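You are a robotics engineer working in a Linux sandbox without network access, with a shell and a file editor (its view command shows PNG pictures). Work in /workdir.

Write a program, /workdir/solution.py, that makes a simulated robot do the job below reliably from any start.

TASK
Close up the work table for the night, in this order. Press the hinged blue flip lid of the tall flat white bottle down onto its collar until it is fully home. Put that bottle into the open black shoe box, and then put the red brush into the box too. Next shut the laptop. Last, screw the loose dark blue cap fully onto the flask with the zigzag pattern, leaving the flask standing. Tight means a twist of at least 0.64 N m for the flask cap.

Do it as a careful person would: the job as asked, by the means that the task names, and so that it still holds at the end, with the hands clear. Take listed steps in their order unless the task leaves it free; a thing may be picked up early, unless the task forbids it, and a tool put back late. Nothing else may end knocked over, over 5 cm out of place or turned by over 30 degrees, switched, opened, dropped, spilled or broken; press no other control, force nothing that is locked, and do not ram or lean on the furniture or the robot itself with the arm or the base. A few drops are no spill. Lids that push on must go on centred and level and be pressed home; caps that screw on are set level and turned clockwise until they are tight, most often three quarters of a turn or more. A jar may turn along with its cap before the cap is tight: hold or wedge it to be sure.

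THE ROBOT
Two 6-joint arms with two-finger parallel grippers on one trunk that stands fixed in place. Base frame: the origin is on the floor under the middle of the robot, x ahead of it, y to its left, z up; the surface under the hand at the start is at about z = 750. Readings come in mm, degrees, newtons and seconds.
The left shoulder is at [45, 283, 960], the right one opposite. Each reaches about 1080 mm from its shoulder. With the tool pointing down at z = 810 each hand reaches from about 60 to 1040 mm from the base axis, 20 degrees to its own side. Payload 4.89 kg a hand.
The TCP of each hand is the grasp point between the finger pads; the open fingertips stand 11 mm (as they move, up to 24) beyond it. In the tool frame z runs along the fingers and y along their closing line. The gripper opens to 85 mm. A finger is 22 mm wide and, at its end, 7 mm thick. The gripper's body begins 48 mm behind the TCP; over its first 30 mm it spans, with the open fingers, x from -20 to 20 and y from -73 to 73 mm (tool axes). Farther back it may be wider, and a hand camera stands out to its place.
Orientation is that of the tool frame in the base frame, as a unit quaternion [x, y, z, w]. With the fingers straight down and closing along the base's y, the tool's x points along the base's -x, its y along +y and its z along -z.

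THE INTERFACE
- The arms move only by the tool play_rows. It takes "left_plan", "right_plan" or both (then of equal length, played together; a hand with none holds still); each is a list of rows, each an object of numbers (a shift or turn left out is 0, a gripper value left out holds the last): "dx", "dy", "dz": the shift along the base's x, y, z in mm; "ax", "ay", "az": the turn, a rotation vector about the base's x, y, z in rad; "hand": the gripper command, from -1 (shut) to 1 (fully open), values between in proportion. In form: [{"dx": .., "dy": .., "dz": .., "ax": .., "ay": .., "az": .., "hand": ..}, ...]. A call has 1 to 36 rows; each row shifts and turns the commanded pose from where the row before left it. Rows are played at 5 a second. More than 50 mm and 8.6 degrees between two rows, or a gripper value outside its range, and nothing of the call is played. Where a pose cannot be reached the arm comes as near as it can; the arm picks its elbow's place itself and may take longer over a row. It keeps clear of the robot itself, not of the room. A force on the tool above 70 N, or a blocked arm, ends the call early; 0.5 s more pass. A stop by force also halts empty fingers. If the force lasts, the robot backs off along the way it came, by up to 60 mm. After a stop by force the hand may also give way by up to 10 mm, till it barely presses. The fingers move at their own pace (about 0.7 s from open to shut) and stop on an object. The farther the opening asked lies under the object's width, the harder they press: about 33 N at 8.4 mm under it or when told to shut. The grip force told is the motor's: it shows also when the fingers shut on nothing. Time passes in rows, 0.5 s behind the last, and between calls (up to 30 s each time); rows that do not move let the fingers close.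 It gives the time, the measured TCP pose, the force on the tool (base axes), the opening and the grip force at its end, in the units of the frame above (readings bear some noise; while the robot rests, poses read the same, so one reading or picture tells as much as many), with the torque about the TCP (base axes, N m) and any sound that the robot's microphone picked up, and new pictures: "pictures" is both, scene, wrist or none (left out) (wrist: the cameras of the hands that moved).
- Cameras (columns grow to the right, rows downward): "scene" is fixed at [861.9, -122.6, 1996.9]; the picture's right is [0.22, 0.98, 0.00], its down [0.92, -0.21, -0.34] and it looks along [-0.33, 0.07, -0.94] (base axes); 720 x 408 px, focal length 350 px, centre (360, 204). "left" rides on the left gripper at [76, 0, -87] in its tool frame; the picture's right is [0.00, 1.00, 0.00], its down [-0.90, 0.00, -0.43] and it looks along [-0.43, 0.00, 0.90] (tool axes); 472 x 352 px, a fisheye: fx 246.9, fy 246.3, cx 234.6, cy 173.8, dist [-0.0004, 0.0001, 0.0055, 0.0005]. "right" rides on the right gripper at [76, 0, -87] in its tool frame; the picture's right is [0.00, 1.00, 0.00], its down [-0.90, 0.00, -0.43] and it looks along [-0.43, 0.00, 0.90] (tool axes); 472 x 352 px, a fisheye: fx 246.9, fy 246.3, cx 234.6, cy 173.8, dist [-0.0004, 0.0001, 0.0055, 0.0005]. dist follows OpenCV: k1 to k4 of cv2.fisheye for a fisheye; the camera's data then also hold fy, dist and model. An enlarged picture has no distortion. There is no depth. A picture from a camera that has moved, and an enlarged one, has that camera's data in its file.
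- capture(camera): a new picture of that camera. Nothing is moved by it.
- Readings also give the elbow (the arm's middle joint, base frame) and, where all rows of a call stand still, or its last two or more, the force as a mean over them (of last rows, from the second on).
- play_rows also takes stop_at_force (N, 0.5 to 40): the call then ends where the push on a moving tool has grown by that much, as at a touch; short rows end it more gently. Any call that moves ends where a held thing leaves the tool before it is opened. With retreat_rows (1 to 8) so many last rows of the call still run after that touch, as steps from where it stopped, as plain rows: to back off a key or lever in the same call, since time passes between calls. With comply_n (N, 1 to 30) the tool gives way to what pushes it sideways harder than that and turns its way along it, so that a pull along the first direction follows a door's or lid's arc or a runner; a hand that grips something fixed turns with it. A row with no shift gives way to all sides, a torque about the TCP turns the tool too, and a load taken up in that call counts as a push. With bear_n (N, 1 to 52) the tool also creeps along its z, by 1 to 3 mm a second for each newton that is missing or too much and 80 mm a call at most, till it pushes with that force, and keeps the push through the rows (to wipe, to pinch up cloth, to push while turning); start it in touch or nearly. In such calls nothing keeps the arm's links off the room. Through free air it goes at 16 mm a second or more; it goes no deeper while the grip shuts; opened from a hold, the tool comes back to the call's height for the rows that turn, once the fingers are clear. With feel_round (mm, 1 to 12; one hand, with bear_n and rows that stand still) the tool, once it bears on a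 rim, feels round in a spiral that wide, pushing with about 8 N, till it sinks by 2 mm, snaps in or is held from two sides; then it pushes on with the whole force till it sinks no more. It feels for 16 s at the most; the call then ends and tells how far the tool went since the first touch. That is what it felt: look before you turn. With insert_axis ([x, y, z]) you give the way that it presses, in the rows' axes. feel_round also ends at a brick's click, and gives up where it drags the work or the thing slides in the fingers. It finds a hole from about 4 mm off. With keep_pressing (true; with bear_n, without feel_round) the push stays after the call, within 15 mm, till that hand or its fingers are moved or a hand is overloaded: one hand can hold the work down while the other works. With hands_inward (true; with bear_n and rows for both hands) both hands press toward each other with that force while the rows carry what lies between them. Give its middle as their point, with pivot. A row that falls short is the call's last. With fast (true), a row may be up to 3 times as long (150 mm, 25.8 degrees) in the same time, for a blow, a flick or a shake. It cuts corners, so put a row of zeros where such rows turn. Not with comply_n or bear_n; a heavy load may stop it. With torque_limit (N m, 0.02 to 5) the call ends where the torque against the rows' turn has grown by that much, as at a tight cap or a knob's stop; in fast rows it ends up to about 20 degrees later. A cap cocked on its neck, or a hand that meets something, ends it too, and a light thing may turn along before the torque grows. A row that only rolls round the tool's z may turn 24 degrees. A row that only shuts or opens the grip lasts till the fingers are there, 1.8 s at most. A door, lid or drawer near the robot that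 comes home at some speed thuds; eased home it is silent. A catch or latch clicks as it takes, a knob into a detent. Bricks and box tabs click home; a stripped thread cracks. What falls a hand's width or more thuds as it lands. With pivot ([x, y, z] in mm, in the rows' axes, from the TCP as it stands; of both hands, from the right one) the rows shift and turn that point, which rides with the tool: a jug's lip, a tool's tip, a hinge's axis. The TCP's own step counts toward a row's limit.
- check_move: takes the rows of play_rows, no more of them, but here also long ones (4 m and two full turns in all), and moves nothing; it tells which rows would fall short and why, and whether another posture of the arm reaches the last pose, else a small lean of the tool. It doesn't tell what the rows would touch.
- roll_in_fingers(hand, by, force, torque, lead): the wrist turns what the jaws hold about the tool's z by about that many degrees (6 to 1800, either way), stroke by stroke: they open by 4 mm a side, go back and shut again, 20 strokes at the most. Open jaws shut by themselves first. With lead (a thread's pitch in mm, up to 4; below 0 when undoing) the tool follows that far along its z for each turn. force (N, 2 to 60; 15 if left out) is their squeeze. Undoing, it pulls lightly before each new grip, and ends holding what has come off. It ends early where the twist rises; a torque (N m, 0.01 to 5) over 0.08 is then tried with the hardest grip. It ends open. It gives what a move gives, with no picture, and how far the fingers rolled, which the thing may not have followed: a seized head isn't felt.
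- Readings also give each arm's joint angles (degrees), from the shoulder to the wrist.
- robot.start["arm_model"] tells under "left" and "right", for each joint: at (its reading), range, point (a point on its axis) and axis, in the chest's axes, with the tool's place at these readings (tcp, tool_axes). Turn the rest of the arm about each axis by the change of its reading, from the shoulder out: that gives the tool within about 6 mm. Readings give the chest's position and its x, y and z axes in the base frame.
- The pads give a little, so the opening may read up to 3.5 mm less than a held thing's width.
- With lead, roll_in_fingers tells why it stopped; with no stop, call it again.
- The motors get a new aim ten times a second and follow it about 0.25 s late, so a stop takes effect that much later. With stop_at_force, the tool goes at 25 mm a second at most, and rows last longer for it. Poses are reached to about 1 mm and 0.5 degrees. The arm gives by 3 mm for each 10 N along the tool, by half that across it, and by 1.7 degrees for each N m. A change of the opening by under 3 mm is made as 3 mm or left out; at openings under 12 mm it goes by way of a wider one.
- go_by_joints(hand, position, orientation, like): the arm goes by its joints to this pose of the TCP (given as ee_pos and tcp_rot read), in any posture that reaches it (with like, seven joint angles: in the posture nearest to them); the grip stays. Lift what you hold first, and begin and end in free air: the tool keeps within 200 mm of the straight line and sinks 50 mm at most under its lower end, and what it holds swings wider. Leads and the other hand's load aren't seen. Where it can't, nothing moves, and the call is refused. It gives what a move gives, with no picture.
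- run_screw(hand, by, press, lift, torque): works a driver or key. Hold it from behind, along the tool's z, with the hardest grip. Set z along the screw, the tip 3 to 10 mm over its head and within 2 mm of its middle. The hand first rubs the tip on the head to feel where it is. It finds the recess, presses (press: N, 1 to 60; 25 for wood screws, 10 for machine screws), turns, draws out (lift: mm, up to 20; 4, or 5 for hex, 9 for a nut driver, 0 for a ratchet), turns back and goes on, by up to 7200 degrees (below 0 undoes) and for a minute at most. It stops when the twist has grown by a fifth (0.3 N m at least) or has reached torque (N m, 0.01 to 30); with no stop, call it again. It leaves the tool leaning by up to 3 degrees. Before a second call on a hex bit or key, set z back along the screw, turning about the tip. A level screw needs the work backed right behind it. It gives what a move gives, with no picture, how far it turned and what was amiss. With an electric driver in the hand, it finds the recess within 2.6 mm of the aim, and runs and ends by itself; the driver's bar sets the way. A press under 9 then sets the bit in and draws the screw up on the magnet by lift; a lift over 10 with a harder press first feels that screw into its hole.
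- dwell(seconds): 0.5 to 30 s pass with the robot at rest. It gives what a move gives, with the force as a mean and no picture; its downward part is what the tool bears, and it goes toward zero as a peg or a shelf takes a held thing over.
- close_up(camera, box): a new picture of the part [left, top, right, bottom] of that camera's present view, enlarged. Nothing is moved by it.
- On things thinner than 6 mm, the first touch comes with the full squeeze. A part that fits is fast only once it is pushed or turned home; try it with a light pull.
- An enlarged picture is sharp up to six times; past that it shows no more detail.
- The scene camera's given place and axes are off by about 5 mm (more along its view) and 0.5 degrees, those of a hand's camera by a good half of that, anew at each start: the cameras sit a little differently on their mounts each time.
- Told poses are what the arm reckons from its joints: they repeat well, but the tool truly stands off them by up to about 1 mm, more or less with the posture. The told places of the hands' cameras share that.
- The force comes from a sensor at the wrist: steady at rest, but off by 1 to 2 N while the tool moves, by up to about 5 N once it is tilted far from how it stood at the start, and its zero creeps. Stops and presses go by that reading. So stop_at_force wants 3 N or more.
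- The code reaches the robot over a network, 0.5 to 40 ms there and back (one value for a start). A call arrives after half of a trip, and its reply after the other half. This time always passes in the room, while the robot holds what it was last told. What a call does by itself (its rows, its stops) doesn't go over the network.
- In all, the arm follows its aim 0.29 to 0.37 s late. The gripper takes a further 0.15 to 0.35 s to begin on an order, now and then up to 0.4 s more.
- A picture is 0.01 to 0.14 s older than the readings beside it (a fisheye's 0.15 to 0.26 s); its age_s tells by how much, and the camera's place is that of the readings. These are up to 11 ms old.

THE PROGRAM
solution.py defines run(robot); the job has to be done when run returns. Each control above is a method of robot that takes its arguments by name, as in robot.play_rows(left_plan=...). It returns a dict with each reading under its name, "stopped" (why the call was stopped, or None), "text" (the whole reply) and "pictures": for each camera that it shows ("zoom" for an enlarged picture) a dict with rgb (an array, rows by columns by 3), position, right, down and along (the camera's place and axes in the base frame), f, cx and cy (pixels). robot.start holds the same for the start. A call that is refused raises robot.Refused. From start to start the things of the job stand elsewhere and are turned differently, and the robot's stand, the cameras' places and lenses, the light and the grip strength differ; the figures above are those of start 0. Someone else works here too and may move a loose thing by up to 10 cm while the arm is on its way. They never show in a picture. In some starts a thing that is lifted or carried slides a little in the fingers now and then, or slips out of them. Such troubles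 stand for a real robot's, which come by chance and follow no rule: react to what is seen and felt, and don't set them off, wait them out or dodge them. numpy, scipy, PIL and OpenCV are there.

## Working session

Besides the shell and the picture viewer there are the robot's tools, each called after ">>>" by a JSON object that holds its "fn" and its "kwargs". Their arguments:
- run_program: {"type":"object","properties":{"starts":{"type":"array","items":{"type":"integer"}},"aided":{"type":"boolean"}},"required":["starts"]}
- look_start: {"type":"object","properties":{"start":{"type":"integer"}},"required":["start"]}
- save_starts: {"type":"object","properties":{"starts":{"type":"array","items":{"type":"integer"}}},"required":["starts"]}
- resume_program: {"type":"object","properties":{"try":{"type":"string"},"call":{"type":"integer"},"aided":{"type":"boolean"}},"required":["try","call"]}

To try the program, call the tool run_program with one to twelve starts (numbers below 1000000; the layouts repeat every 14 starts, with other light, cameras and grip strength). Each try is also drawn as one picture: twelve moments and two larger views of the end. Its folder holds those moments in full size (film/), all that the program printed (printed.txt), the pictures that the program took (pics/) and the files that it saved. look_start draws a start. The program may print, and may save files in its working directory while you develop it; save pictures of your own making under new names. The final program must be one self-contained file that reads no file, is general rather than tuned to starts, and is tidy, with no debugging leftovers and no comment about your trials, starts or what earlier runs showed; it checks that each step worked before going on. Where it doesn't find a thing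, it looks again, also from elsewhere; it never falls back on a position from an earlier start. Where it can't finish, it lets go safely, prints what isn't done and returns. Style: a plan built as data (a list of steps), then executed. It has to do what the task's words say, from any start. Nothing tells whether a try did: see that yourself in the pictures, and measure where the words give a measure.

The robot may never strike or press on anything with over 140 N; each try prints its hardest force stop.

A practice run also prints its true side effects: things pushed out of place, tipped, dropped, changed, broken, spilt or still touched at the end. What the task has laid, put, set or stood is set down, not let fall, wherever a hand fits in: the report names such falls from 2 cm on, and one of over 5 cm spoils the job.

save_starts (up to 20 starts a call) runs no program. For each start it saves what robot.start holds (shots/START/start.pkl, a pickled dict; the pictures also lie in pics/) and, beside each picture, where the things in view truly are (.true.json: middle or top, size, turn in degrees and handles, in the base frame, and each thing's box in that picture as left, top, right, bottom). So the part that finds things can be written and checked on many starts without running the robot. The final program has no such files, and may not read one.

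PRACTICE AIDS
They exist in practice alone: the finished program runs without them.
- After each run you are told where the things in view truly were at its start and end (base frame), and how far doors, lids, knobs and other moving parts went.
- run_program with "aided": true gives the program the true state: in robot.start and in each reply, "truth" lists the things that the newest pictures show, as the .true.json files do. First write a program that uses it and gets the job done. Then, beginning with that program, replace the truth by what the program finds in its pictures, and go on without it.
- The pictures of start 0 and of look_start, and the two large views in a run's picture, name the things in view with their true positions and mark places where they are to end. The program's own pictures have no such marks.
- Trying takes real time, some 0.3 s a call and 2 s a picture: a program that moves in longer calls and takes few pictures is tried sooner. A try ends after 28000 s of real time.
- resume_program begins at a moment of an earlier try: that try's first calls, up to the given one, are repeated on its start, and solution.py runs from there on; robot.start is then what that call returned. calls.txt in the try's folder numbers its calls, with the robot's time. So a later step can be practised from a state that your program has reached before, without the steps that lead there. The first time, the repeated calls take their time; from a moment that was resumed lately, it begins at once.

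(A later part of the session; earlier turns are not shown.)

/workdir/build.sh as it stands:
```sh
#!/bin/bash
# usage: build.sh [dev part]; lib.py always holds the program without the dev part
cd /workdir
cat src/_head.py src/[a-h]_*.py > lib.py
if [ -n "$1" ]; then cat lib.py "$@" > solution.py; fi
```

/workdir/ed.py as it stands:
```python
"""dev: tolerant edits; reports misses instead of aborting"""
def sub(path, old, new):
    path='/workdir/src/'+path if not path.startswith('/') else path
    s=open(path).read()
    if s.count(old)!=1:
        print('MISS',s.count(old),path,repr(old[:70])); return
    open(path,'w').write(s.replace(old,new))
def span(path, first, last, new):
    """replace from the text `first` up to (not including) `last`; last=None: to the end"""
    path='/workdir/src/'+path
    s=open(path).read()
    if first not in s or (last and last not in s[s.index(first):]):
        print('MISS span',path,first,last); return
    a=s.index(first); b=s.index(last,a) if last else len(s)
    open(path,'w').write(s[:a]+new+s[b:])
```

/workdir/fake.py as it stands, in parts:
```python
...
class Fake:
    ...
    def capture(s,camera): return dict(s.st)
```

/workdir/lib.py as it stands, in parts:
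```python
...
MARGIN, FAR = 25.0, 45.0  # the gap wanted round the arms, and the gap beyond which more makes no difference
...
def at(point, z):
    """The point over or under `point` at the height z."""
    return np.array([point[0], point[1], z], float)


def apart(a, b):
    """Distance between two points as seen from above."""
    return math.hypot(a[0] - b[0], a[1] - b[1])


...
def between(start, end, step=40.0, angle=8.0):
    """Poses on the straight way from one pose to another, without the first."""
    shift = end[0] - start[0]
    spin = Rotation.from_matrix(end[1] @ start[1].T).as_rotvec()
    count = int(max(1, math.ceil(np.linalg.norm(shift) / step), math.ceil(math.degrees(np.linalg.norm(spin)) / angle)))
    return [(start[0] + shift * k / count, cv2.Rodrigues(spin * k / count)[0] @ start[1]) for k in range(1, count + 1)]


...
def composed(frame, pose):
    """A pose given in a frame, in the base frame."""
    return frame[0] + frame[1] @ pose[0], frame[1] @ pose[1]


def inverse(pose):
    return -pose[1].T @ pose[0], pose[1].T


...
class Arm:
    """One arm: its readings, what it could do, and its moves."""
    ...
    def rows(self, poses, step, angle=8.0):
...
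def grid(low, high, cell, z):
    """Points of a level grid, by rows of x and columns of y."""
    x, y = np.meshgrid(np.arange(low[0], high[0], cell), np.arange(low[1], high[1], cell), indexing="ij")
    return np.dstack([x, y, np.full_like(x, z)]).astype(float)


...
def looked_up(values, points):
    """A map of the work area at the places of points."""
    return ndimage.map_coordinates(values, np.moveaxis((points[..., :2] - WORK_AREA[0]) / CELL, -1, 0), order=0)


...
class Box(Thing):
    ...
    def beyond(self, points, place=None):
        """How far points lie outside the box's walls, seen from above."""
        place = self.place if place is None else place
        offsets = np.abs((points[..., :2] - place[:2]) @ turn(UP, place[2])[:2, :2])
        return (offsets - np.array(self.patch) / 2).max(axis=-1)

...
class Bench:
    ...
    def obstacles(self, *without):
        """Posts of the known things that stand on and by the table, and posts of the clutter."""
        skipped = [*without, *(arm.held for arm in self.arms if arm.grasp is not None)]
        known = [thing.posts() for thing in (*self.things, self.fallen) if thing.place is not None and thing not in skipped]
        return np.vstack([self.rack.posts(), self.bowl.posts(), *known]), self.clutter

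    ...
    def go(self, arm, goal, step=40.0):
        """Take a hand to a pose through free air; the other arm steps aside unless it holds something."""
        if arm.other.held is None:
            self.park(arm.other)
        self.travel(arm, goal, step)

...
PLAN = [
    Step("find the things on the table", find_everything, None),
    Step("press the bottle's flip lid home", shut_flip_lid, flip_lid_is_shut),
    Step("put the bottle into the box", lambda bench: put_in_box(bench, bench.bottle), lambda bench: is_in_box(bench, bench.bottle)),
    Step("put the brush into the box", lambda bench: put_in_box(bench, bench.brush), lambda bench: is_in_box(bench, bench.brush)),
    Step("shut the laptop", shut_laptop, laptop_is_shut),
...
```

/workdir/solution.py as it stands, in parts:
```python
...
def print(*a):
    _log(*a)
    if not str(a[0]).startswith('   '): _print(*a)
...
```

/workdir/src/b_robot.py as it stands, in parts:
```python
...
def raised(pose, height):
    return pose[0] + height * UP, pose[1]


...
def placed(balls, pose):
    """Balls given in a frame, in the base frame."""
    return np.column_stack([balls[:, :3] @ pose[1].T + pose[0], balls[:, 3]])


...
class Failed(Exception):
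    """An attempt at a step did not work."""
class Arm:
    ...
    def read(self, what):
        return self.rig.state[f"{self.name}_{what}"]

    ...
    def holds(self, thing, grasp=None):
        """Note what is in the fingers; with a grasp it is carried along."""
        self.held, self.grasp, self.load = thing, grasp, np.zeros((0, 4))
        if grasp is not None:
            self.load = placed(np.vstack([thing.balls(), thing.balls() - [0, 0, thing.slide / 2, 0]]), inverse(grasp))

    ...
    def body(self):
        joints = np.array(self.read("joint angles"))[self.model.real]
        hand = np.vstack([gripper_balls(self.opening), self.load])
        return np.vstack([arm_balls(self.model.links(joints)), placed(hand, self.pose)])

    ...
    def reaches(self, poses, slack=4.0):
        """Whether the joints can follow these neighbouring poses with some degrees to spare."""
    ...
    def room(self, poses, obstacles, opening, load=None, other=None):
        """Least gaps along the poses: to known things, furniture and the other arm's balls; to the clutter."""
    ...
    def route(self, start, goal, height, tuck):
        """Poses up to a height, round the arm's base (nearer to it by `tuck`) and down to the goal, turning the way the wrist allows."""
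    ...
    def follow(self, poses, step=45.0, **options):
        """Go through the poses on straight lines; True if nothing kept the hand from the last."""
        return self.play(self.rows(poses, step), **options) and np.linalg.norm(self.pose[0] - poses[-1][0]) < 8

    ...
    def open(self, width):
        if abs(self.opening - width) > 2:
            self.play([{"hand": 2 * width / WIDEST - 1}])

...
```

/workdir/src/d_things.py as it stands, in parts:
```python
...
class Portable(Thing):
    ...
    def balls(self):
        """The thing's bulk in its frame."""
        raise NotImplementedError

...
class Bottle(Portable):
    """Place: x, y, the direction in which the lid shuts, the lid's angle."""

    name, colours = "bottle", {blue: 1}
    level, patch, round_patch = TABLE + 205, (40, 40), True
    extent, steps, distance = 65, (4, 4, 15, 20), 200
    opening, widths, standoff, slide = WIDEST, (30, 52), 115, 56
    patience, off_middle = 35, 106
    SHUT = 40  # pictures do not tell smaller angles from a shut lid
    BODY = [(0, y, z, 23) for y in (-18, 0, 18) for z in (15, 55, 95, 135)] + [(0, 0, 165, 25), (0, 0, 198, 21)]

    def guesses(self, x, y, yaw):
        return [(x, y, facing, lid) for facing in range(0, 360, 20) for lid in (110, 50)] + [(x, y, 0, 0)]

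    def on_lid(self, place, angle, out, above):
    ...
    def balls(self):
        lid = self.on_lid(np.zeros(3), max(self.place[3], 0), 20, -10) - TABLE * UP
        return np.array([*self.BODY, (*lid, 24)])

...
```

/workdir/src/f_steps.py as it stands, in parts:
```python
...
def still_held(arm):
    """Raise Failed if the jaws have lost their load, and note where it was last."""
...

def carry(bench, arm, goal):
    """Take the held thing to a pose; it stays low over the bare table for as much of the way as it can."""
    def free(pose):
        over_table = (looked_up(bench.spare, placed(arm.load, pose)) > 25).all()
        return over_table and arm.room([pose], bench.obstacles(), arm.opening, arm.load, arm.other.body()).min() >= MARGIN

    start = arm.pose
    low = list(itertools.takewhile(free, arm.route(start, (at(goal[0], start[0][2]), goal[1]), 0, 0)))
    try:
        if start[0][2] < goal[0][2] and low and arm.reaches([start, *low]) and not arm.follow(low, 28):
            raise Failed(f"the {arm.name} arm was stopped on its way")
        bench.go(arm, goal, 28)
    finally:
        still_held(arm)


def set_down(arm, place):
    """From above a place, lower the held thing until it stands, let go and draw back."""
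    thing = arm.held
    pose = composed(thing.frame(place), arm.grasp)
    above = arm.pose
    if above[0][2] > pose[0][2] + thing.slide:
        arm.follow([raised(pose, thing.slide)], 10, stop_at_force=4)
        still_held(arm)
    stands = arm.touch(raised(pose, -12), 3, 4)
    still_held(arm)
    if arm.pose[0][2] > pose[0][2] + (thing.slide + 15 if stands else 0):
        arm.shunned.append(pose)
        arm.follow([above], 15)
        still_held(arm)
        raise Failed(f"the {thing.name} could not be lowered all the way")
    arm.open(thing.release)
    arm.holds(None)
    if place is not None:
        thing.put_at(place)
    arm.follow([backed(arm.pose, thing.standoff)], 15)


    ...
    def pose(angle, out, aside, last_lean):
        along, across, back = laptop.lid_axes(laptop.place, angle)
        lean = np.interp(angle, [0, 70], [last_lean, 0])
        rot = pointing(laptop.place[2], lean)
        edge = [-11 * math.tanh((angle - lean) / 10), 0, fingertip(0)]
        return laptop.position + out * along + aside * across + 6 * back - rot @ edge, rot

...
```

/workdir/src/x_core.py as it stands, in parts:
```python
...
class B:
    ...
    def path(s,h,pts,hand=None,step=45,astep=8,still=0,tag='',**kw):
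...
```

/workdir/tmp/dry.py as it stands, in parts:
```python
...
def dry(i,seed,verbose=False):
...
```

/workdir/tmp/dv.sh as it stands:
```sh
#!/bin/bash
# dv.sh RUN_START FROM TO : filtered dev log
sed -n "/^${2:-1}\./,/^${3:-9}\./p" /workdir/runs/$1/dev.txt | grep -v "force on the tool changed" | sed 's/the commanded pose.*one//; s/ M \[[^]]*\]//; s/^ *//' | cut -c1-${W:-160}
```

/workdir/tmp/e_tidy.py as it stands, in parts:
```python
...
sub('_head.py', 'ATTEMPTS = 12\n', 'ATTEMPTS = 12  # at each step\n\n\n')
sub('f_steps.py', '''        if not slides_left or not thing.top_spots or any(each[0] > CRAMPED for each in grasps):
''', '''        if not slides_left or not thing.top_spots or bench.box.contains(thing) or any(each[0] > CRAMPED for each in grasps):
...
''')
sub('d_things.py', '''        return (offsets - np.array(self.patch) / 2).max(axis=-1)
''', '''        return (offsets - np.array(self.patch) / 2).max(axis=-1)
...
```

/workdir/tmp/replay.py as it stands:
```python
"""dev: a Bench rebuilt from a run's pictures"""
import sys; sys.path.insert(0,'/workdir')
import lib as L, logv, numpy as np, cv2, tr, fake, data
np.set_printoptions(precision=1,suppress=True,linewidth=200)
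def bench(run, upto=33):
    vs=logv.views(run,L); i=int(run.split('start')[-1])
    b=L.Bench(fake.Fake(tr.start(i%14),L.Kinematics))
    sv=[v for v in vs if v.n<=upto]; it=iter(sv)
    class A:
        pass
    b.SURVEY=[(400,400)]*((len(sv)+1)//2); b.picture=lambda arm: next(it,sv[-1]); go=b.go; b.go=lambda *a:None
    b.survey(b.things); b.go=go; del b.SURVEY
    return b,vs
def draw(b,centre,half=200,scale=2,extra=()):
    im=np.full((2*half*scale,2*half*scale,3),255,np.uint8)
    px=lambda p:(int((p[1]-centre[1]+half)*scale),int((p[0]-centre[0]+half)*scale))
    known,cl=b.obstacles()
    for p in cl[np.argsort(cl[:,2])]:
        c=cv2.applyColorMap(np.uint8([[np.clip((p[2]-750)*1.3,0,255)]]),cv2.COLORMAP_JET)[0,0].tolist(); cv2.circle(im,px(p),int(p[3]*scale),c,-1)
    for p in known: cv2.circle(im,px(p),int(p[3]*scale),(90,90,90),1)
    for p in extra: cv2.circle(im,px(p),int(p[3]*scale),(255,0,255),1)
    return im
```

```bash
cd /workdir; sed -n 165,180p runs/046_start105/calls.txt | paste - - - -; cat > tmp/probe.py <<'EOF'
def run(robot):
    s = robot.start
    print({k: s.get(k) for k in ('time', 'stopped', 'left_ee_pos', 'left_tcp_rot', 'left_force', 'left_moment', 'left_grip_width')})
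    r = robot.capture(camera='scene')
    robot.capture(camera='left')
    for t in r.get('truth', []):
        if t['name'] in ('cream cleaner', 'shoe box'): print(t['name'], t['centre'], t['yaw'], t.get('tilt'))
EOF
cp tmp/probe.py solution.py
```

```text
165 298.2 s play_rows	166 299.3 s dwell	167 299.3 s capture	168 303.6 s play_rows
169 304.6 s dwell	170 304.6 s capture	171 308.2 s play_rows	172 309.2 s dwell
173 309.3 s capture	174 310.2 s play_rows	175 311.2 s dwell	176 311.2 s capture
177 314.9 s play_rows	178 315.9 s dwell	179 315.9 s capture	180 320.2 s play_rows
```

>>> {"fn": "resume_program", "kwargs": {"try": "046_start105", "call": 103, "aided": true}}

```text
start 105: the program ran to its end; ended at 185 s after 2 calls; force stops 0; side effects: shoe box was pushed out of place; cream cleaner is still touched; cream cleaner lid is still touched; picture: runs/048_start105/film.png
truly, at the start (base frame, mm): cream cleaner flip lid middle [309.0, 92.0, 974.0], turned to 110.0 degrees (shut 0.0, open 150.0); cream cleaner middle [339.0, 94.0, 853.0], turned 93.0 degrees; shoe box middle [398.0, 338.0, 808.0], turned -44.0 degrees; red sole brush middle [676.0, 9.0, 770.0], turned 78.0 degrees; laptop lid middle [728.0, 268.0, 866.0], turned to 111.0 degrees (shut 0.0, open 111.0); zigzag-patterned flask middle [470.0, -91.0, 850.0], turned -54.0 degrees; foam cleaner pump middle [646.0, 77.0, 908.0], slid to -0.0 (shut 0.0, open 13.0); pump collar middle [650.0, 79.0, 823.0], turned -60.0 degrees; foam cleaner bottle middle [650.0, 79.0, 812.0], turned -60.0 degrees
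truly, at the end (base frame, mm): cream cleaner flip lid middle [326.0, 406.0, 961.0], turned to 0.3 degrees (shut 0.0, open 150.0); cream cleaner middle [325.0, 407.0, 853.0], turned -134.0 degrees; shoe box middle [448.0, 476.0, 808.0], turned -44.0 degrees; red sole brush middle [676.0, 9.0, 770.0], turned 78.0 degrees; laptop lid middle [728.0, 268.0, 866.0], turned to 111.0 degrees (shut 0.0, open 111.0); zigzag-patterned flask middle [470.0, -91.0, 850.0], turned -54.0 degrees
truly, parts that move: cream cleaner flip lid turns from 0 (shut) to 150 (open) degrees: 110 at the start, -0 to 110 on the way, 0.3 at the end; laptop lid turns from 0 (shut) to 111 (open) degrees: 111 at the start, 111 to 111 on the way, 111 at the end; foam cleaner pump slides from 0 (shut) to 13 (open) mm: -0 at the start, -0 to -0 on the way, -0 at the end; tongue of the black right trainer turns from 0 (shut) to 50 (open) degrees: -0 at the start, -0 to -0 on the way, -0 at the end; tongue of the black left trainer turns from 0 (shut) to 50 (open) degrees: -0 at the start, -0 to -0 on the way, -0 at the end; laptop esc key slides from 0 (shut) to 2 (open) mm: -0 at the start, -0 to -0 on the way, -0 at the end; laptop f one key slides from 0 (shut) to 2 (open) mm: -0 at the start, -0 to -0 on the way, -0 at the end; laptop f two key slides from 0 (shut) to 2 (open) mm: -0 at the start, -0 to -0 on the way, -0 at the end
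{'time': 185.1, 'stopped': "stopped in row 2 (left hand): the force on the tool changed by as much as was asked; the commanded pose now lies on the row's line, as far along as the tool got", 'left_ee_pos': [328.5, 410.2, 973.9], 'left_tcp_rot': [-0.365, 0.849, -0.148, -0.352], 'left_force': [-1.3, 0.1, -6.0], 'left_moment': [0.12, -0.2, 0.12], 'left_grip_width': 43.7}
cream cleaner [325.0, 407.0, 853.0] -134.0 1
shoe box [448.0, 476.0, 808.0] -44.0 0
```

```bash
cd /workdir; cat tmp/slips.py; W=200 tmp/dv.sh 047_start105 3 4 | grep -v find; ls runs | sed 's/_start.*//' | uniq -c | tr '\n' ' '
```

```text
"""dev: list carries, with slides and losses"""
import re,glob,sys,numpy as np
pat=re.compile(r'\[hold (\d+) t=([\d.]+)\] (\w+) tcp \[([^\]]*)\] w ([\d.]+) g ([\d.]+) .*in hand \[([^\]]*)\] tilt (\S+)')
for d in sorted(x for p in sys.argv[1:] for x in glob.glob(f'runs/{p}*')):
    try: lines=open(d+'/dev.txt').read().split('\n')
    except OSError: continue
    carries=[];last=None
    for l in lines:
        m=pat.search(l)
        if not m or m[3]=='flask': continue
        r=(int(m[1]),float(m[2]),m[3],np.array(m[4].split(),float),float(m[5]),float(m[6]),np.array(m[7].split(),float))
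        if last is None or r[0]-last[0]>5 or r[2]!=last[2]: carries.append([])
        carries[-1].append(r); last=r
    out=[]
    for c in carries:
        s=f'{c[0][2]} {c[-1][1]-c[0][1]:.0f}s'
        for a,b in zip(c,c[1:]):
            mv=np.linalg.norm(b[6]-a[6])
            if b[5]<10 and b[4]<a[4]-5: s+=f' LOST@{b[1]-c[0][1]:.1f}s,z{b[3][2]:.0f}'; break
            if mv>3.2 and b[5]>10: s+=f' slid{mv:.0f}@{a[1]-c[0][1]:.0f}-{b[1]-c[0][1]:.0f}'
        out.append(s)
    print(d[5:],'|',' | '.join(out))
3. put the bottle into the box
[best] put the bottle into the box: 61 of 12/14 ['left'] [45]
[hold 97 t=151.1] bottle tcp [338.  87. 897.] w 45.2 g 35.3 F [-0.6, 0.5, -6.8] in hand [-18.   0.  29.] tilt 1
[hold 98 t=151.9] bottle tcp [340.  87. 907.] w 45.2 g 35.4 F [-0.1, 0.6, -7.2] in hand [-18.  -0.  29.] tilt 0
[best] put the bottle into the box: 55 of 3/8 [] []
[hold 99 t=158.8] bottle tcp [ 328.  410. 1035.] w 45.2 g 34.5 F [-0.8, -0.3, -5.6] in hand [-21.   1.  32.] tilt 0
[hold 100 t=163.1] bottle tcp [328. 411. 941.] w 45.2 g 35.1 F [-1.2, 0.0, -5.8] in hand [-21.   0.  31.] tilt 0
[hold 101 t=167.4] bottle tcp [328. 411. 894.] w 45.2 g 34.7 F [-1.0, 0.0, -5.8] in hand [-21.  -0.  31.] tilt 0
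[hold 102 t=168.2] bottle tcp [328. 411. 894.] w 45.2 g 35.0 F [-1.4, -0.1, -5.9] in hand [-21.  -0.  31.] tilt 0
[hold 103 t=169.4] bottle tcp [328. 411. 894.] w 64.0 g 0.1 F [-1.0, -0.3, 0.8] in hand [-21.   1.  32.] tilt 0
4. take the hands clear
      1 002       1 003       1 004       1 005       1 006       1 007       1 008       1 009       1 010       1 011       2 012       7 013       7 014       1 015       4 016       4 017       7 018       6 019       5 020       8 021       9 022       1 023       1 024       1 025       4 026       1 027       1 028       1 029       1 030       1 031       1 032       1 033       1 034       1 035       1 036       1 037       1 038       8 039       1 040       1 041       8 042       6 043       1 044       1 045      12 046       2 047       1 048 
```

```bash
cd /workdir; python3 tmp/slips.py 01 02 03 04 | python3 -c "
import sys,re
n=0
for l in sys.stdin:
    parts=[p.strip() for p in l.split('|')]
    b=[p for p in parts[1:] if p.startswith('bottle')]
    n+=len(b)
    odd=[p for p in b if 'slid' in p or 'LOST' in p]
    if odd: print(parts[0],odd)
print(n,'bottle carries')
"; python3 tmp/slips.py 01 02 03 04 | python3 -c "
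import sys,re
for k in ('brush','cap'):
  pass
import collections
c=collections.Counter(); out=collections.defaultdict(list)
for l in sys.stdin:
    parts=[p.strip() for p in l.split('|')]
    for p in parts[1:]:
        if not p: continue
        k=p.split()[0]; c[k]+=1
        if k!='bottle' and ('slid' in p or 'LOST' in p): out[k].append(parts[0][:3]+':'+parts[0][9:]+' '+p.split(' ',1)[1])
print(c)
for k in out: print(k,out[k])
"
```

```text
018_start3 ['bottle 7s LOST@6.6s,z1149']
018_start6 ['bottle 22s slid12@1-9']
019_start6 ['bottle 24s slid3@1-10']
019_start7 ['bottle 18s slid8@1-8']
020_start7 ['bottle 18s slid4@1-8']
021_start3 ['bottle 18s slid6@1-7']
021_start5 ['bottle 18s slid4@1-7']
021_start6 ['bottle 23s slid6@10-12']
022_start32 ['bottle 20s slid8@7-12 LOST@19.8s,z1018']
022_start40 ['bottle 5s LOST@4.6s,z1064']
039_start43 ['bottle 14s slid7@1-2', 'bottle 20s slid4@8-13']
039_start48 ['bottle 20s slid9@0-2 slid4@2-10']
043_start64 ['bottle 20s slid6@1-9']
043_start68 ['bottle 22s slid6@14-17']
043_start70 ['bottle 5s slid144@3-5', 'bottle 19s slid5@3-8']
044_start40 ['bottle 14s slid55@0-2 slid4@6-10']
047_start105 ['bottle 18s slid4@1-8']
63 bottle carries
Counter({'brush': 65, 'bottle': 63, 'cap': 61})
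cap ['018:11 7s slid6@1-7', '018:11 52s slid4@7-10', '018:6 3s LOST@3.4s,z871', '018:6 1s LOST@1.3s,z808', '019:3 5s LOST@5.2s,z1010', '022:38 1s LOST@1.1s,z806', '022:39 15s slid6@3-11', '039:43 1s LOST@1.2s,z794', '039:43 3s LOST@3.2s,z802', '039:43 2s LOST@1.7s,z868', '039:43 2s slid126@0-2', '043:68 15s slid7@1-2 slid5@2-7', '043:70 18s slid5@1-9']
brush ['018:5 16s slid3@11-14', '018:6 21s slid4@1-6', '018:7 2s slid134@0-2', '018:7 24s slid9@19-23', '019:3 21s slid4@16-19', '020:7 22s slid5@1-6', '021:3 21s slid10@16-20', '021:3 25s slid4@1-9', '021:6 17s slid6@12-15', '022:38 14s slid8@9-13', '022:38 24s slid5@11-21', '022:39 24s slid5@0-3 slid5@8-19', '022:41 14s slid5@2-9 slid9@10-13', '039:46 16s slid4@10-13', '039:47 21s slid4@2-7', '039:48 14s slid33@0-2 slid10@2-10', '039:48 23s slid14@1-10', '042:52 18s slid11@13-16', '043:68 22s slid4@1-7 slid6@7-16 slid4@16-20', '043:70 23s slid10@2-8']
```

View /workdir/runs/046_start108/film.png

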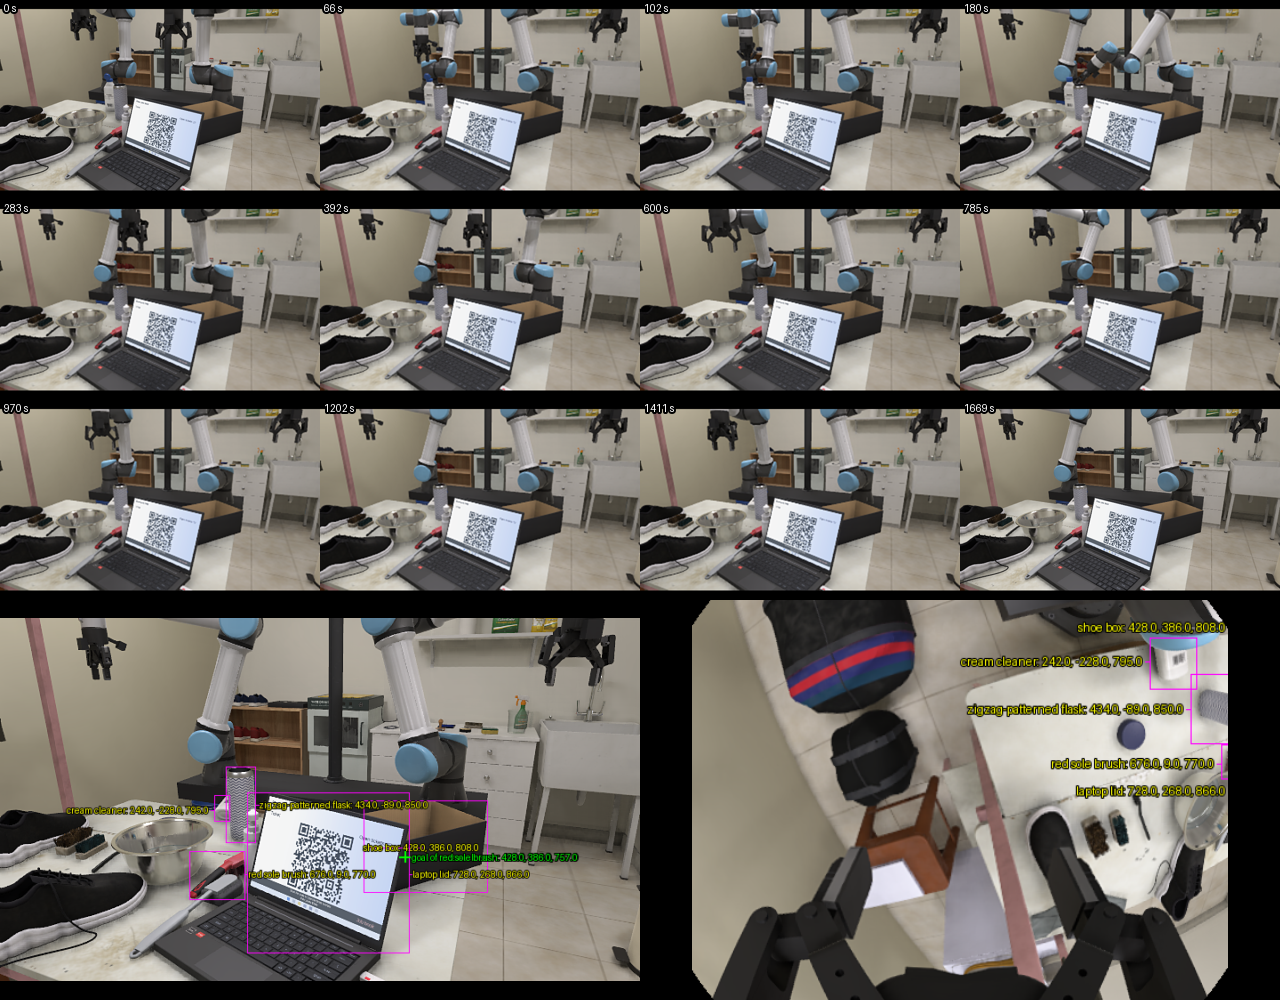

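```bash
cd /workdir; W=200 tmp/dv.sh 047_start108 3 4 | grep -v find; sed -n 96,116p runs/046_start108/calls.txt | paste - - - -; sed -n 96,116p runs/047_start108/calls.txt | paste - - - -
```

```text
3. put the bottle into the box
[best] put the bottle into the box: 52 of 8/16 ['left'] [45]
[hold 101 t=191.2] bottle tcp [ 340. -213.  895.] w 45.1 g 30.1 F [-1.1, 1.3, -7.7] in hand [-18.  -0.  29.] tilt 1
[hold 102 t=192.3] bottle tcp [ 341. -212.  923.] w 45.1 g 30.7 F [-0.3, 0.9, -8.4] in hand [-18.   0.  28.] tilt 1
[best] put the bottle into the box: 56 of 3/8 [] []
[hold 103 t=200.7] bottle tcp [ 485.  208. 1149.] w 45.1 g 30.6 F [-0.8, 0.5, -7.5] in hand [-18.  -0.  29.] tilt 1
[hold 104 t=205.6] bottle tcp [ 355.  454. 1036.] w 45.1 g 30.3 F [-0.4, -0.7, -6.5] in hand [-17.  -0.  29.] tilt 1
[hold 105 t=210.1] bottle tcp [355. 454. 941.] w 45.1 g 30.3 F [-0.4, -0.5, -6.3] in hand [-18.  -1.  29.] tilt 1
[hold 106 t=214.6] bottle tcp [355. 454. 890.] w 45.1 g 31.0 F [-0.6, -0.9, -6.8] in hand [-18.   0.  29.] tilt 1
[hold 107 t=215.6] bottle tcp [355. 454. 890.] w 45.1 g 30.6 F [-0.2, -0.9, -5.7] in hand [-18.  -0.  29.] tilt 1
[hold 108 t=217.0] bottle tcp [355. 454. 890.] w 64.0 g 0.1 F [-0.4, -0.8, 0.8] in hand [-17.  -2.  30.] tilt 0
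4. take the hands clear
96 186.7 s capture	97 188.6 s play_rows	98 189.6 s dwell	99 189.7 s capture
100 192.4 s play_rows	101 194.4 s play_rows	102 196.5 s play_rows	103 200.6 s play_rows
104 202.3 s play_rows	105 206.8 s play_rows	106 208.2 s play_rows	107 209.2 s dwell
108 209.2 s capture	109 212.0 s play_rows	110 213.0 s dwell	111 213.1 s capture
112 215.6 s play_rows	113 216.7 s dwell	114 216.7 s capture	115 218.7 s play_rows
116 219.7 s dwell			
96 184.3 s capture	97 186.3 s play_rows	98 187.3 s dwell	99 187.4 s capture
100 190.1 s play_rows	101 191.2 s play_rows	102 192.3 s play_rows	103 200.7 s play_rows
104 205.6 s play_rows	105 210.1 s play_rows	106 214.6 s play_rows	107 215.6 s play_rows
108 217.0 s play_rows	109 219.3 s play_rows	110 222.4 s play_rows	111 223.8 s play_rows
112 224.8 s dwell	113 224.8 s capture	114 229.2 s play_rows	115 230.2 s dwell
116 230.3 s capture			
```

```bash
cd /workdir; cat tmp/dry.py; cat fake.py | head -80
```

```text
"""dev: the whole plan on a kinematic stand-in, with the maps of real surveys. usage: dry.py LAYOUTS SEEDS"""
import sys,time,pickle,os,io,contextlib; sys.path.insert(0,'/workdir/tmp')
from replay import *
RUNS={0:'039_start42',1:'039_start43',2:'039_start44',3:'039_start45',4:'039_start46',5:'039_start47',6:'039_start48',7:'039_start49',8:'021_start8',9:'022_start37',10:'042_start52',11:'042_start53',12:'022_start40',13:'022_start41'}
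def maps(i):
    f=f'/workdir/tmp/map{i}.pkl'
    if not os.path.exists(f):
        log,_=logv.load(RUNS[i]); import re
        upto=int(re.search(r'\[find (\d+)\]',open(f'/workdir/runs/{RUNS[i]}/dev.txt').read())[1])
        b,vs=bench(RUNS[i],upto)
        text=open(f'/workdir/runs/{RUNS[i]}/dev.txt').read()
        for t in (b.bottle,b.brush,b.flask,b.cap):
            m=re.search(r'\[find (\d+)\] '+t.name+' [23]v True',text)
            if m:
                close=[v for v in vs if v.n<=int(m[1])][-3:]; old=t.place.copy(); t.find(close)
                if L.apart(old,t.place)<15: b.refine_clutter(t,close)
                else: t.place=old
        pickle.dump(dict(clutter=b.clutter,inland=b.inland,spare=b.spare,accounted=b.accounted,foot=b.rack.foot,bowl=b.bowl.middle,places=[t.place for t in b.things]),open(f,'wb'))
    return pickle.load(open(f,'rb'))
def dry(i,seed,verbose=False):
    M=maps(i); rng=np.random.default_rng(seed*100+i); notes=[]; W=[0]; G=[99,'']
    robot=fake.Fake(tr.start(i),L.Kinematics); b=L.Bench(robot); stage=['']
    b.picture=lambda arm:None; b.confirm=lambda *a:None; b.refine_clutter=lambda *a:None
    def look(t):
        v=b.views_of(t)
        if len(v)<2: notes.append(f'{len(v)} views of {t.name}')
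        if not v: raise L.Failed('no view of '+t.name)
        return v
    b.look_at=look
    class Done(Exception): pass
    def stop(v): raise Done
    h=L.heights; L.heights=stop
    try: b.survey([])
    except Done: pass
    except L.Failed as e: return 'survey: '+str(e)
    finally: L.heights=h
    b.clutter,b.inland,b.spare,b.accounted,b.rack.foot,b.bowl.middle=[M[k] for k in('clutter','inland','spare','accounted','foot','bowl')]
    for t,p in zip(b.things,M['places']): t.place=p.copy()
    moved=''
    if seed:
        t=[b.bottle,b.brush,b.flask,b.cap][seed%4]; p0=t.place.copy()
        for _ in range(300):
            t.place[:2]=p0[:2]+rng.uniform(40,100)*L.heading(rng.uniform(0,360))[:2]
            B=np.array([[*t.place,z,38] for z in (790,850,910)]) if t is b.flask else L.placed(t.balls(),t.frame())
            if L.gap_to_posts(B,np.vstack(b.obstacles(t)))>3 and L.looked_up(b.inland,B).min()>45 and b.box.beyond(B).min()>0 and (t is b.brush or L.looked_up(b.spare,B).min()>10): break
        else: t.place=p0
        moved=f'{t.name}->{t.place[:2].round(0)}'
    grip=L.grip; sq=L.Arm.squeeze; touch=L.Arm.touch; saved=(L.measure_mouth,L.turn_cap,L.best)
    def g(bench,arm,thing,*a): W[0]=np.mean(thing.widths); grip(bench,arm,thing,*a)
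    def s(arm): robot.st[arm.name+'_grip_width']=b.rig.state[arm.name+'_grip_width']=W[0]; return W[0]
    def tch(arm,pose,step,force): arm.follow([L.raised(pose,11)]); return True
    def mouth(bench,arm):
        for turned in (-80,100): bench.go(arm,L.beside_mouth(arm,bench.flask,turned))
    def tc(bench,arm): bench.cap.turned=350; return L.SNUG
    def bst(ch,what):
        ch=list(ch); r=max((c[0] for c in ch),default=-np.inf)
        if verbose: print('   ',what,round(r,0))
        if what.startswith(('lay','slide')): notes.append(what.split()[0]+' '+what.split()[2])
        elif r<0: notes.append(f'{what} {r:.0f}')
        if what.startswith(('slide','reach')): W[0]=0
        return saved[2](ch,what)
    L.grip,L.Arm.squeeze,L.Arm.touch,L.measure_mouth,L.turn_cap,L.best=g,s,tch,mouth,tc,bst
    try:
        for step in L.PLAN[1:]:
            for k in range(3):
                try:
                    with contextlib.redirect_stdout(sys.stdout if verbose else io.StringIO()):
                        L.let_go(b)
                        try: step.act(b)
                        except L.Failed as e:
                            if 'no lid to press' in str(e): b.bottle.place[3]=0
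                            elif 'onto its base' not in str(e): raise
                        if step.check and not step.check(b): notes.append('check '+step.task); continue
                    break
                except L.Failed as e: notes.append('!'+str(e))
            else: return f'FAIL {moved} {step.task}: {notes}'
    finally: L.grip,L.Arm.squeeze,L.Arm.touch=grip,sq,touch; L.measure_mouth,L.turn_cap,L.best=saved; dry.b=b
    return f'ok {moved} {notes}'
if __name__=='__main__':
    for seed in eval(sys.argv[2]):
        for i in eval(sys.argv[1]):
            t=time.time(); r=dry(i,seed,len(sys.argv)>3); print(i,seed,f'{time.time()-t:.0f}s',r,flush=True)
"""kinematic stand-in for the robot (dev only)"""
import numpy as np, copy
from scipy.spatial.transform import Rotation
class Fake:
    class Refused(Exception): pass
    def __init__(s, start, K):
        s.start=start; s.st=dict(start); s.K={n:K(start['arm_model'][n],np.array(start['chest position'])) for n in ('left','right')}; s.rows=0; s.log=[]
    def play_rows(s, left_plan=None, right_plan=None, **k):
        for n,pl in (('left',left_plan),('right',right_plan)):
            if not pl: continue
            assert len(pl)<=36
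            p=np.array(s.st[n+'_ee_pos'],float); R=Rotation.from_quat(s.st[n+'_tcp_rot'])
            for r in pl:
                d=np.array([r.get(a,0) for a in ('dx','dy','dz')]); w=np.array([r.get(a,0) for a in ('ax','ay','az')])
                assert np.linalg.norm(d)<=50 and np.degrees(np.linalg.norm(w))<=8.6,(d,w)
                p=p+d; R=Rotation.from_rotvec(w)*R; s.rows+=1
                if 'hand' in r: s.st[n+'_grip_width']=(r['hand']+1)*42.5
            q=s.K[n].solve(p,R.as_matrix()); j=np.zeros(7); j[s.K[n].real]=q
            s.st.update({n+'_ee_pos':p.tolist(),n+'_tcp_rot':R.as_quat().tolist(),n+'_joint angles':j.tolist()})
        s.st['stopped']=None
        return dict(s.st)
    def dwell(s,seconds): return dict(s.st)
    def capture(s,camera): return dict(s.st)
```

```bash
cd /workdir; cat > tmp/paths.py <<'EOF'
"""dev: plot the carried bottle's path per layout"""
import sys; sys.path.insert(0,'/workdir/tmp')
import dry as D
from dry import *
import cv2
def one(i):
    track=[]; rows=L.Arm.rows
    def r(self,poses,step,angle=8.0):
        out=rows(self,poses,step,angle)
        if self.held is not None and self.held.name=='bottle':
            last=self.pose
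            for c in poses:
                for p in L.between(last,c,step,angle): track.append(L.composed(p,L.inverse(self.grasp))[0]); last=p
        return out
    L.Arm.rows=r; plan=L.PLAN[:]; L.PLAN[3:]=[]
    try: res=D.dry(i,0)
    finally: L.Arm.rows=rows; L.PLAN[:]=plan
    b=D.dry.b; S=0.3
    im=np.full((int(700*S),int(1300*S),3),255,np.uint8)
    P=lambda p:(int((650-p[1])*S),int((850-p[0])*S))
    g=L.grid(*L.WORK_AREA,L.CELL,0)
    for p,v,s in zip(g.reshape(-1,3),b.inland.ravel(),b.spare.ravel()):
        if v>0: cv2.circle(im,P(p),1,(225,225,225) if s>0 else (200,200,240),-1)
    for p in np.vstack(b.obstacles(b.bottle)): cv2.circle(im,P(p),int(p[3]*S),(120,120,120),1)
    T=np.array(track); h=T[:,2]-750; out=b.box.beyond(T)>0
    for p,z in zip(T,h): cv2.circle(im,P(p),3,(0,160,0) if z<30 else (0,160,255) if z<200 else (0,0,255),-1)
    txt=f'{i}: high out {(out&(h>30)).sum()} in {(~out&(h>30)).sum()} max {h.max():.0f} inl {L.looked_up(b.inland,T[-1:])[0]:.0f}'
    cv2.putText(im,txt,(2,12),0,0.42,(0,0,0),1); print(txt,res,flush=True)
    return im
if __name__=='__main__':
    from multiprocessing import Pool
    ims=Pool(2).map(one,range(14)); ims+= [ims[0]*0+255]*1
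    cv2.imwrite('/workdir/tmp/paths.png',np.vstack([np.hstack(ims[k:k+3]) for k in range(0,15,3)]))
EOF
time python3 tmp/paths.py
```

```text
0: high out 12 in 20 max 197 inl 0 ok  []
2: high out 16 in 18 max 197 inl 150 ok  []
1: high out 23 in 20 max 197 inl 0 ok  []
3: high out 13 in 17 max 197 inl 132 ok  []
4: high out 12 in 27 max 198 inl 0 ok  []
5: high out 14 in 19 max 197 inl 0 ok  []
6: high out 23 in 31 max 257 inl 6 ok  []
7: high out 16 in 24 max 197 inl 0 ok  []
8: high out 16 in 27 max 197 inl 0 ok  []
10: high out 38 in 30 max 262 inl 0 ok  []
9: high out 17 in 20 max 197 inl 90 ok  []
11: high out 17 in 17 max 197 inl 90 ok  []
12: high out 15 in 22 max 197 inl 0 ok  []
13: high out 15 in 25 max 197 inl 0 ok  []
real	0m16.480s
user	0m30.033s
sys	0m0.278s
```

View /workdir/tmp/paths.png

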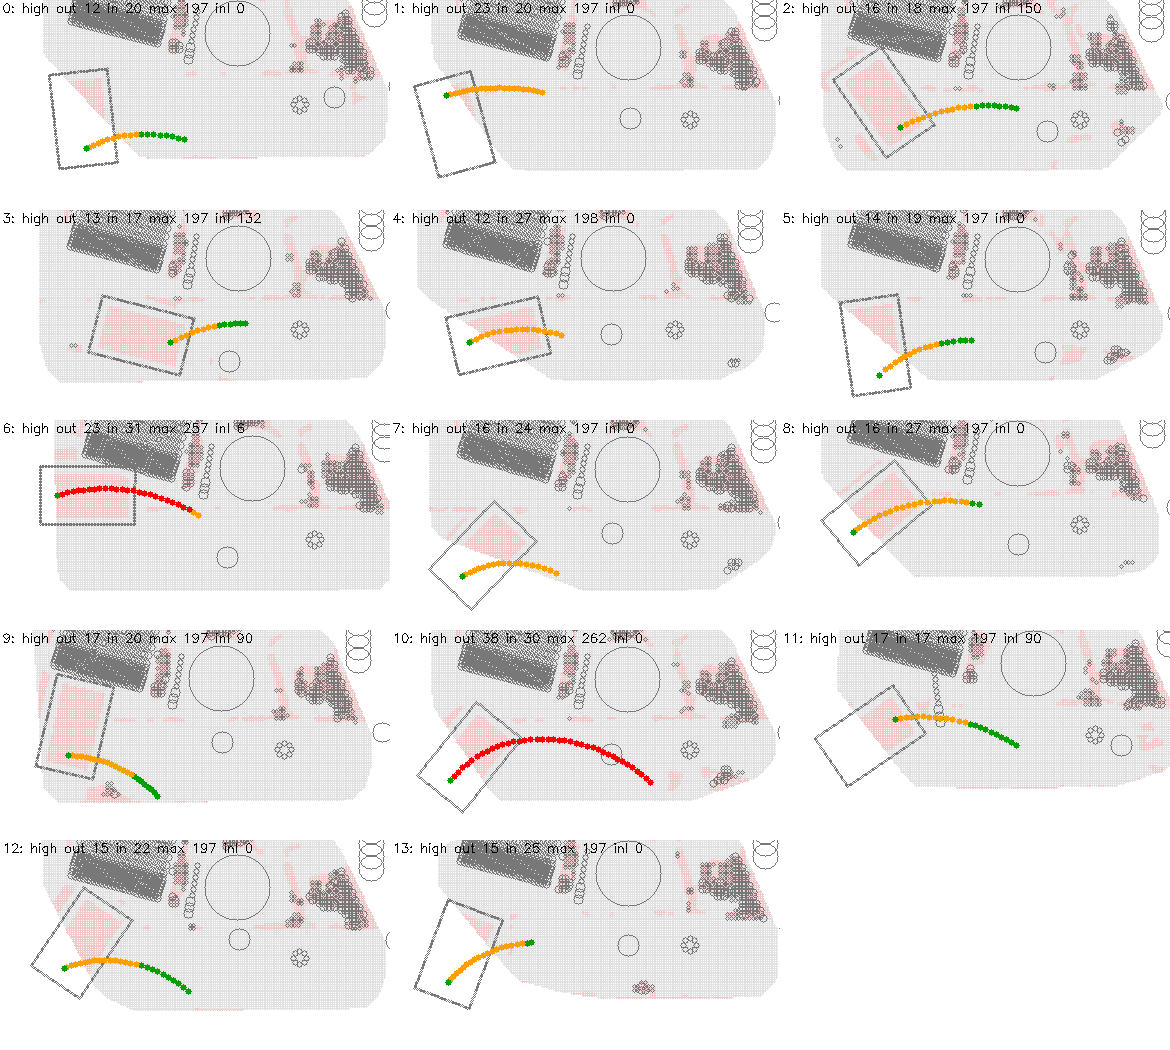

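```bash
cd /workdir; cat > tmp/e.py <<'EOF'
from ed import *
sub('b_robot.py', 'thing.balls() - [0, 0, thing.slide / 2, 0]]', 'thing.balls() - [0, 0, 0.7 * thing.slide, 0]]')
sub('d_things.py', 'WIDEST, (30, 52), 115, 56', 'WIDEST, (30, 52), 115, 90')
span('f_steps.py', 'def carry(', 'def set_down(', '''def low_way(bench, arm, goal):
    """Poses at the hand's present height that take its load over the bare table and nearer to a goal, round what is in the way."""
    def free(pose):
        over_table = (looked_up(bench.spare, placed(arm.load, pose)) > 25).all()
        return over_table and arm.room([pose], obstacles, arm.opening, arm.load, other).min() >= MARGIN

    start, obstacles, other, ways = arm.pose, bench.obstacles(), arm.other.body(), [(0, [])]
    for tuck in (0, 60, -60, 120, -120, 200, -200, 280, -280):
        way = list(itertools.takewhile(free, arm.route(start, (at(goal[0], start[0][2]), goal[1]), 0, tuck)))
        if way and arm.reaches([start, *way]):
            ways.append((apart(start[0], goal[0]) - apart(way[-1][0], goal[0]) - 0.25 * abs(tuck), way))
    return max(ways, key=lambda each: each[0])[1]


def carry(bench, arm, goal):
    """Take the held thing to a pose; it stays low for as much of the way as it can, so that a slip does no harm."""
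    try:
        for _ in range(3):
            way = arm.pose[0][2] < goal[0][2] and low_way(bench, arm, goal)
            if not way:
                break
            if not arm.follow(way, 28):
                raise Failed(f"the {arm.name} arm was stopped on its way")
        bench.go(arm, goal, 28)
    finally:
        still_held(arm)


''')
sub('f_steps.py', '''    if above[0][2] > pose[0][2] + thing.slide:
        arm.follow([raised(pose, thing.slide)], 10, stop_at_force=4)
''', '''    if above[0][2] > pose[0][2] + 20:
        arm.follow([raised(pose, 20)], 10, stop_at_force=4)
''')
EOF
python3 -c "import sys; sys.path.insert(0,'.'); exec(open('tmp/e.py').read())"; ./build.sh; python3 tmp/paths.py
```

```text
0: high out 13 in 23 max 222 inl 0 ok  []
2: high out 14 in 22 max 222 inl 150 ok  []
1: high out 15 in 23 max 222 inl 0 ok  []
3: high out 14 in 20 max 222 inl 132 ok  []
4: high out 13 in 31 max 230 inl 0 ok  []
5: high out 14 in 21 max 222 inl 0 ok  []
6: high out 40 in 22 max 212 inl 6 ok  []
7: high out 17 in 27 max 222 inl 0 ok  []
8: high out 12 in 22 max 222 inl 0 ok  []
10: high out 40 in 35 max 312 inl 0 ok  []
9: high out 14 in 24 max 222 inl 90 ok  []
11: high out 18 in 20 max 222 inl 90 ok  []
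12: high out 16 in 21 max 222 inl 0 ok  []
13: high out 16 in 28 max 222 inl 0 ok  []
```

```bash
cd /workdir; cat > tmp/t.py <<'EOF'
import sys; sys.path.insert(0,'/workdir/tmp')
import dry as D
from dry import *
import itertools
np.set_printoptions(suppress=True,linewidth=200)
lw=L.low_way
def dbg(bench,arm,goal):
    start=arm.pose
    print('start',start[0].round(),start[1][:,2].round(2),'goal',goal[0].round(),goal[1][:,2].round(2), 'room',arm.room([start],bench.obstacles(),arm.opening,arm.load,arm.other.body()).round())
    for tuck in (0,120,280,-120,-280):
        r=arm.route(start,(L.at(goal[0],start[0][2]),goal[1]),0,tuck)
        print(tuck,[(*p[0][:2].round().astype(int).tolist(),int(L.looked_up(bench.spare,L.placed(arm.load,p)).min()),float(arm.room([p],bench.obstacles(),arm.opening,arm.load,arm.other.body()).min().round())) for p in r[:8]])
    return lw(bench,arm,goal)
L.low_way=dbg; L.PLAN[3:]=[]
for i in (10,6): print(D.dry(i,0))
EOF
python3 tmp/t.py
```

```text
ok  []
ok  []
```

```bash
cd /workdir; sed -i 's/D.dry(i,0)/D.dry(i,0,True)/' tmp/t.py; python3 tmp/t.py
```

```text
    reach the flip lid 66.0
    put the bottle into the box 48.0
    put the bottle into the box 55.0
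start [ 342. -214.  923.] [ 0.1 -0.7 -0.7] goal [ 352.  452. 1066.] [-0.4 -0.6 -0.7] room [35. 45.]
0 [(366, -183, 72, 6.0), (390, -152, 103, -14.0), (409, -120, 132, -23.0), (429, -87, 126, -25.0), (443, -54, 108, -25.0), (458, -21, 90, -11.0), (469, 17, 78, 28.0), (478, 55, 68, 45.0)]
120 [(355, -179, 72, 8.0), (368, -143, 90, -14.0), (379, -106, 102, -16.0), (387, -68, 108, -16.0), (394, -30, 114, -9.0), (398, 6, 120, 19.0), (401, 42, 120, 45.0), (400, 78, 120, 45.0)]
280 [(346, -176, 66, 12.0), (349, -137, 72, -2.0), (353, -99, 72, -7.0), (352, -61, 72, 13.0), (350, -22, 72, 32.0), (347, 16, 66, 45.0), (341, 53, 60, 45.0), (333, 89, 54, 45.0)]
-120 [(374, -197, 60, 12.0), (406, -179, 85, -2.0), (435, -158, 116, -9.0), (464, -136, 93, -16.0), (489, -110, 66, -16.0), (514, -84, 42, -5.0), (534, -54, 18, 30.0), (554, -24, 0, 17.0)]
-280 [(379, -214, 43, 19.0), (417, -215, 63, -1.0), (455, -210, 90, -1.0), (492, -204, 54, 1.0), (529, -194, 21, 25.0), (564, -179, 18, -11.0), (598, -163, 50, -23.0), (627, -140, 72, -23.0)]
ok  []
    reach the flip lid 65.0
    put the bottle into the box 57.0
    put the bottle into the box 55.0
start [533. -17. 998.] [-0.   0.7 -0.7] goal [ 604.  457. 1066.] [-0.7  0.  -0.7] room [32. 45.]
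0 [(551, 14, 48, 22.0), (571, 53, 13, 17.0), (587, 93, 18, 24.0), (601, 133, 30, 18.0), (612, 173, 36, -20.0), (620, 214, 0, -22.0), (624, 255, 0, 19.0), (626, 295, 0, 30.0)]
120 [(532, 22, 48, 41.0), (529, 59, 30, 45.0), (525, 95, 24, 45.0), (519, 134, 24, 16.0), (514, 171, 30, -19.0), (509, 208, 26, -23.0), (508, 245, 12, -23.0), (511, 278, 12, -22.0)]
280 [(519, 17, 60, 45.0), (506, 50, 55, 45.0), (490, 83, 62, 45.0), (473, 116, 74, 42.0), (455, 149, 90, 32.0), (435, 179, 104, 41.0), (415, 211, 110, 45.0), (393, 243, 102, 45.0)]
-120 [(570, -2, 55, 5.0), (609, 18, 16, -18.0), (643, 42, 0, -23.0), (670, 64, 13, -inf), (696, 93, 49, -inf), (715, 127, 89, -inf), (729, 164, 68, -inf), (735, 202, 56, -inf)]
-280 [(572, -20, 37, 3.0), (612, -24, 25, -4.0), (650, -22, 6, -inf), (689, -20, 0, -inf), (725, -11, 0, -inf), (760, -2, 0, -inf), (794, 17, 0, -inf), (826, 37, 36, -inf)]
start [429. 370. 998.] [-0.7  0.3 -0.7] goal [ 604.  457. 1066.] [-0.7  0.  -0.7] room [33. 45.]
0 [(467, 382, 54, -5.0), (504, 398, 12, -23.0), (541, 416, 0, -12.0), (577, 438, 0, 23.0), (604, 457, 0, 29.0)]
120 [(395, 389, 66, 45.0), (385, 398, 53, 45.0), (417, 414, 42, 44.0), (452, 422, 42, 9.0), (493, 431, 24, -23.0), (534, 440, 0, -20.0), (569, 448, 0, 15.0), (604, 457, 0, 29.0)]
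280 [(391, 379, 72, 45.0), (355, 386, 50, 45.0), (320, 394, 18, 45.0), (277, 402, 0, 45.0), (241, 409, 0, 45.0), (234, 411, 0, 45.0), (271, 417, 0, 45.0), (315, 421, 0, 45.0)]
-120 [(466, 370, 54, -4.0), (501, 372, 18, -22.0), (543, 376, 0, -9.0), (584, 382, 0, 32.0), (626, 395, 0, 29.0), (649, 410, 0, 6.0), (652, 420, 0, 4.0), (622, 449, 0, 34.0)]
-280 [(468, 368, 54, -6.0), (506, 366, 12, -23.0), (543, 366, 0, -8.0), (580, 365, 0, 28.0), (617, 366, 0, 39.0), (653, 368, 0, 2.0), (691, 370, 0, -20.0), (731, 375, 21, -inf)]
ok  []
```

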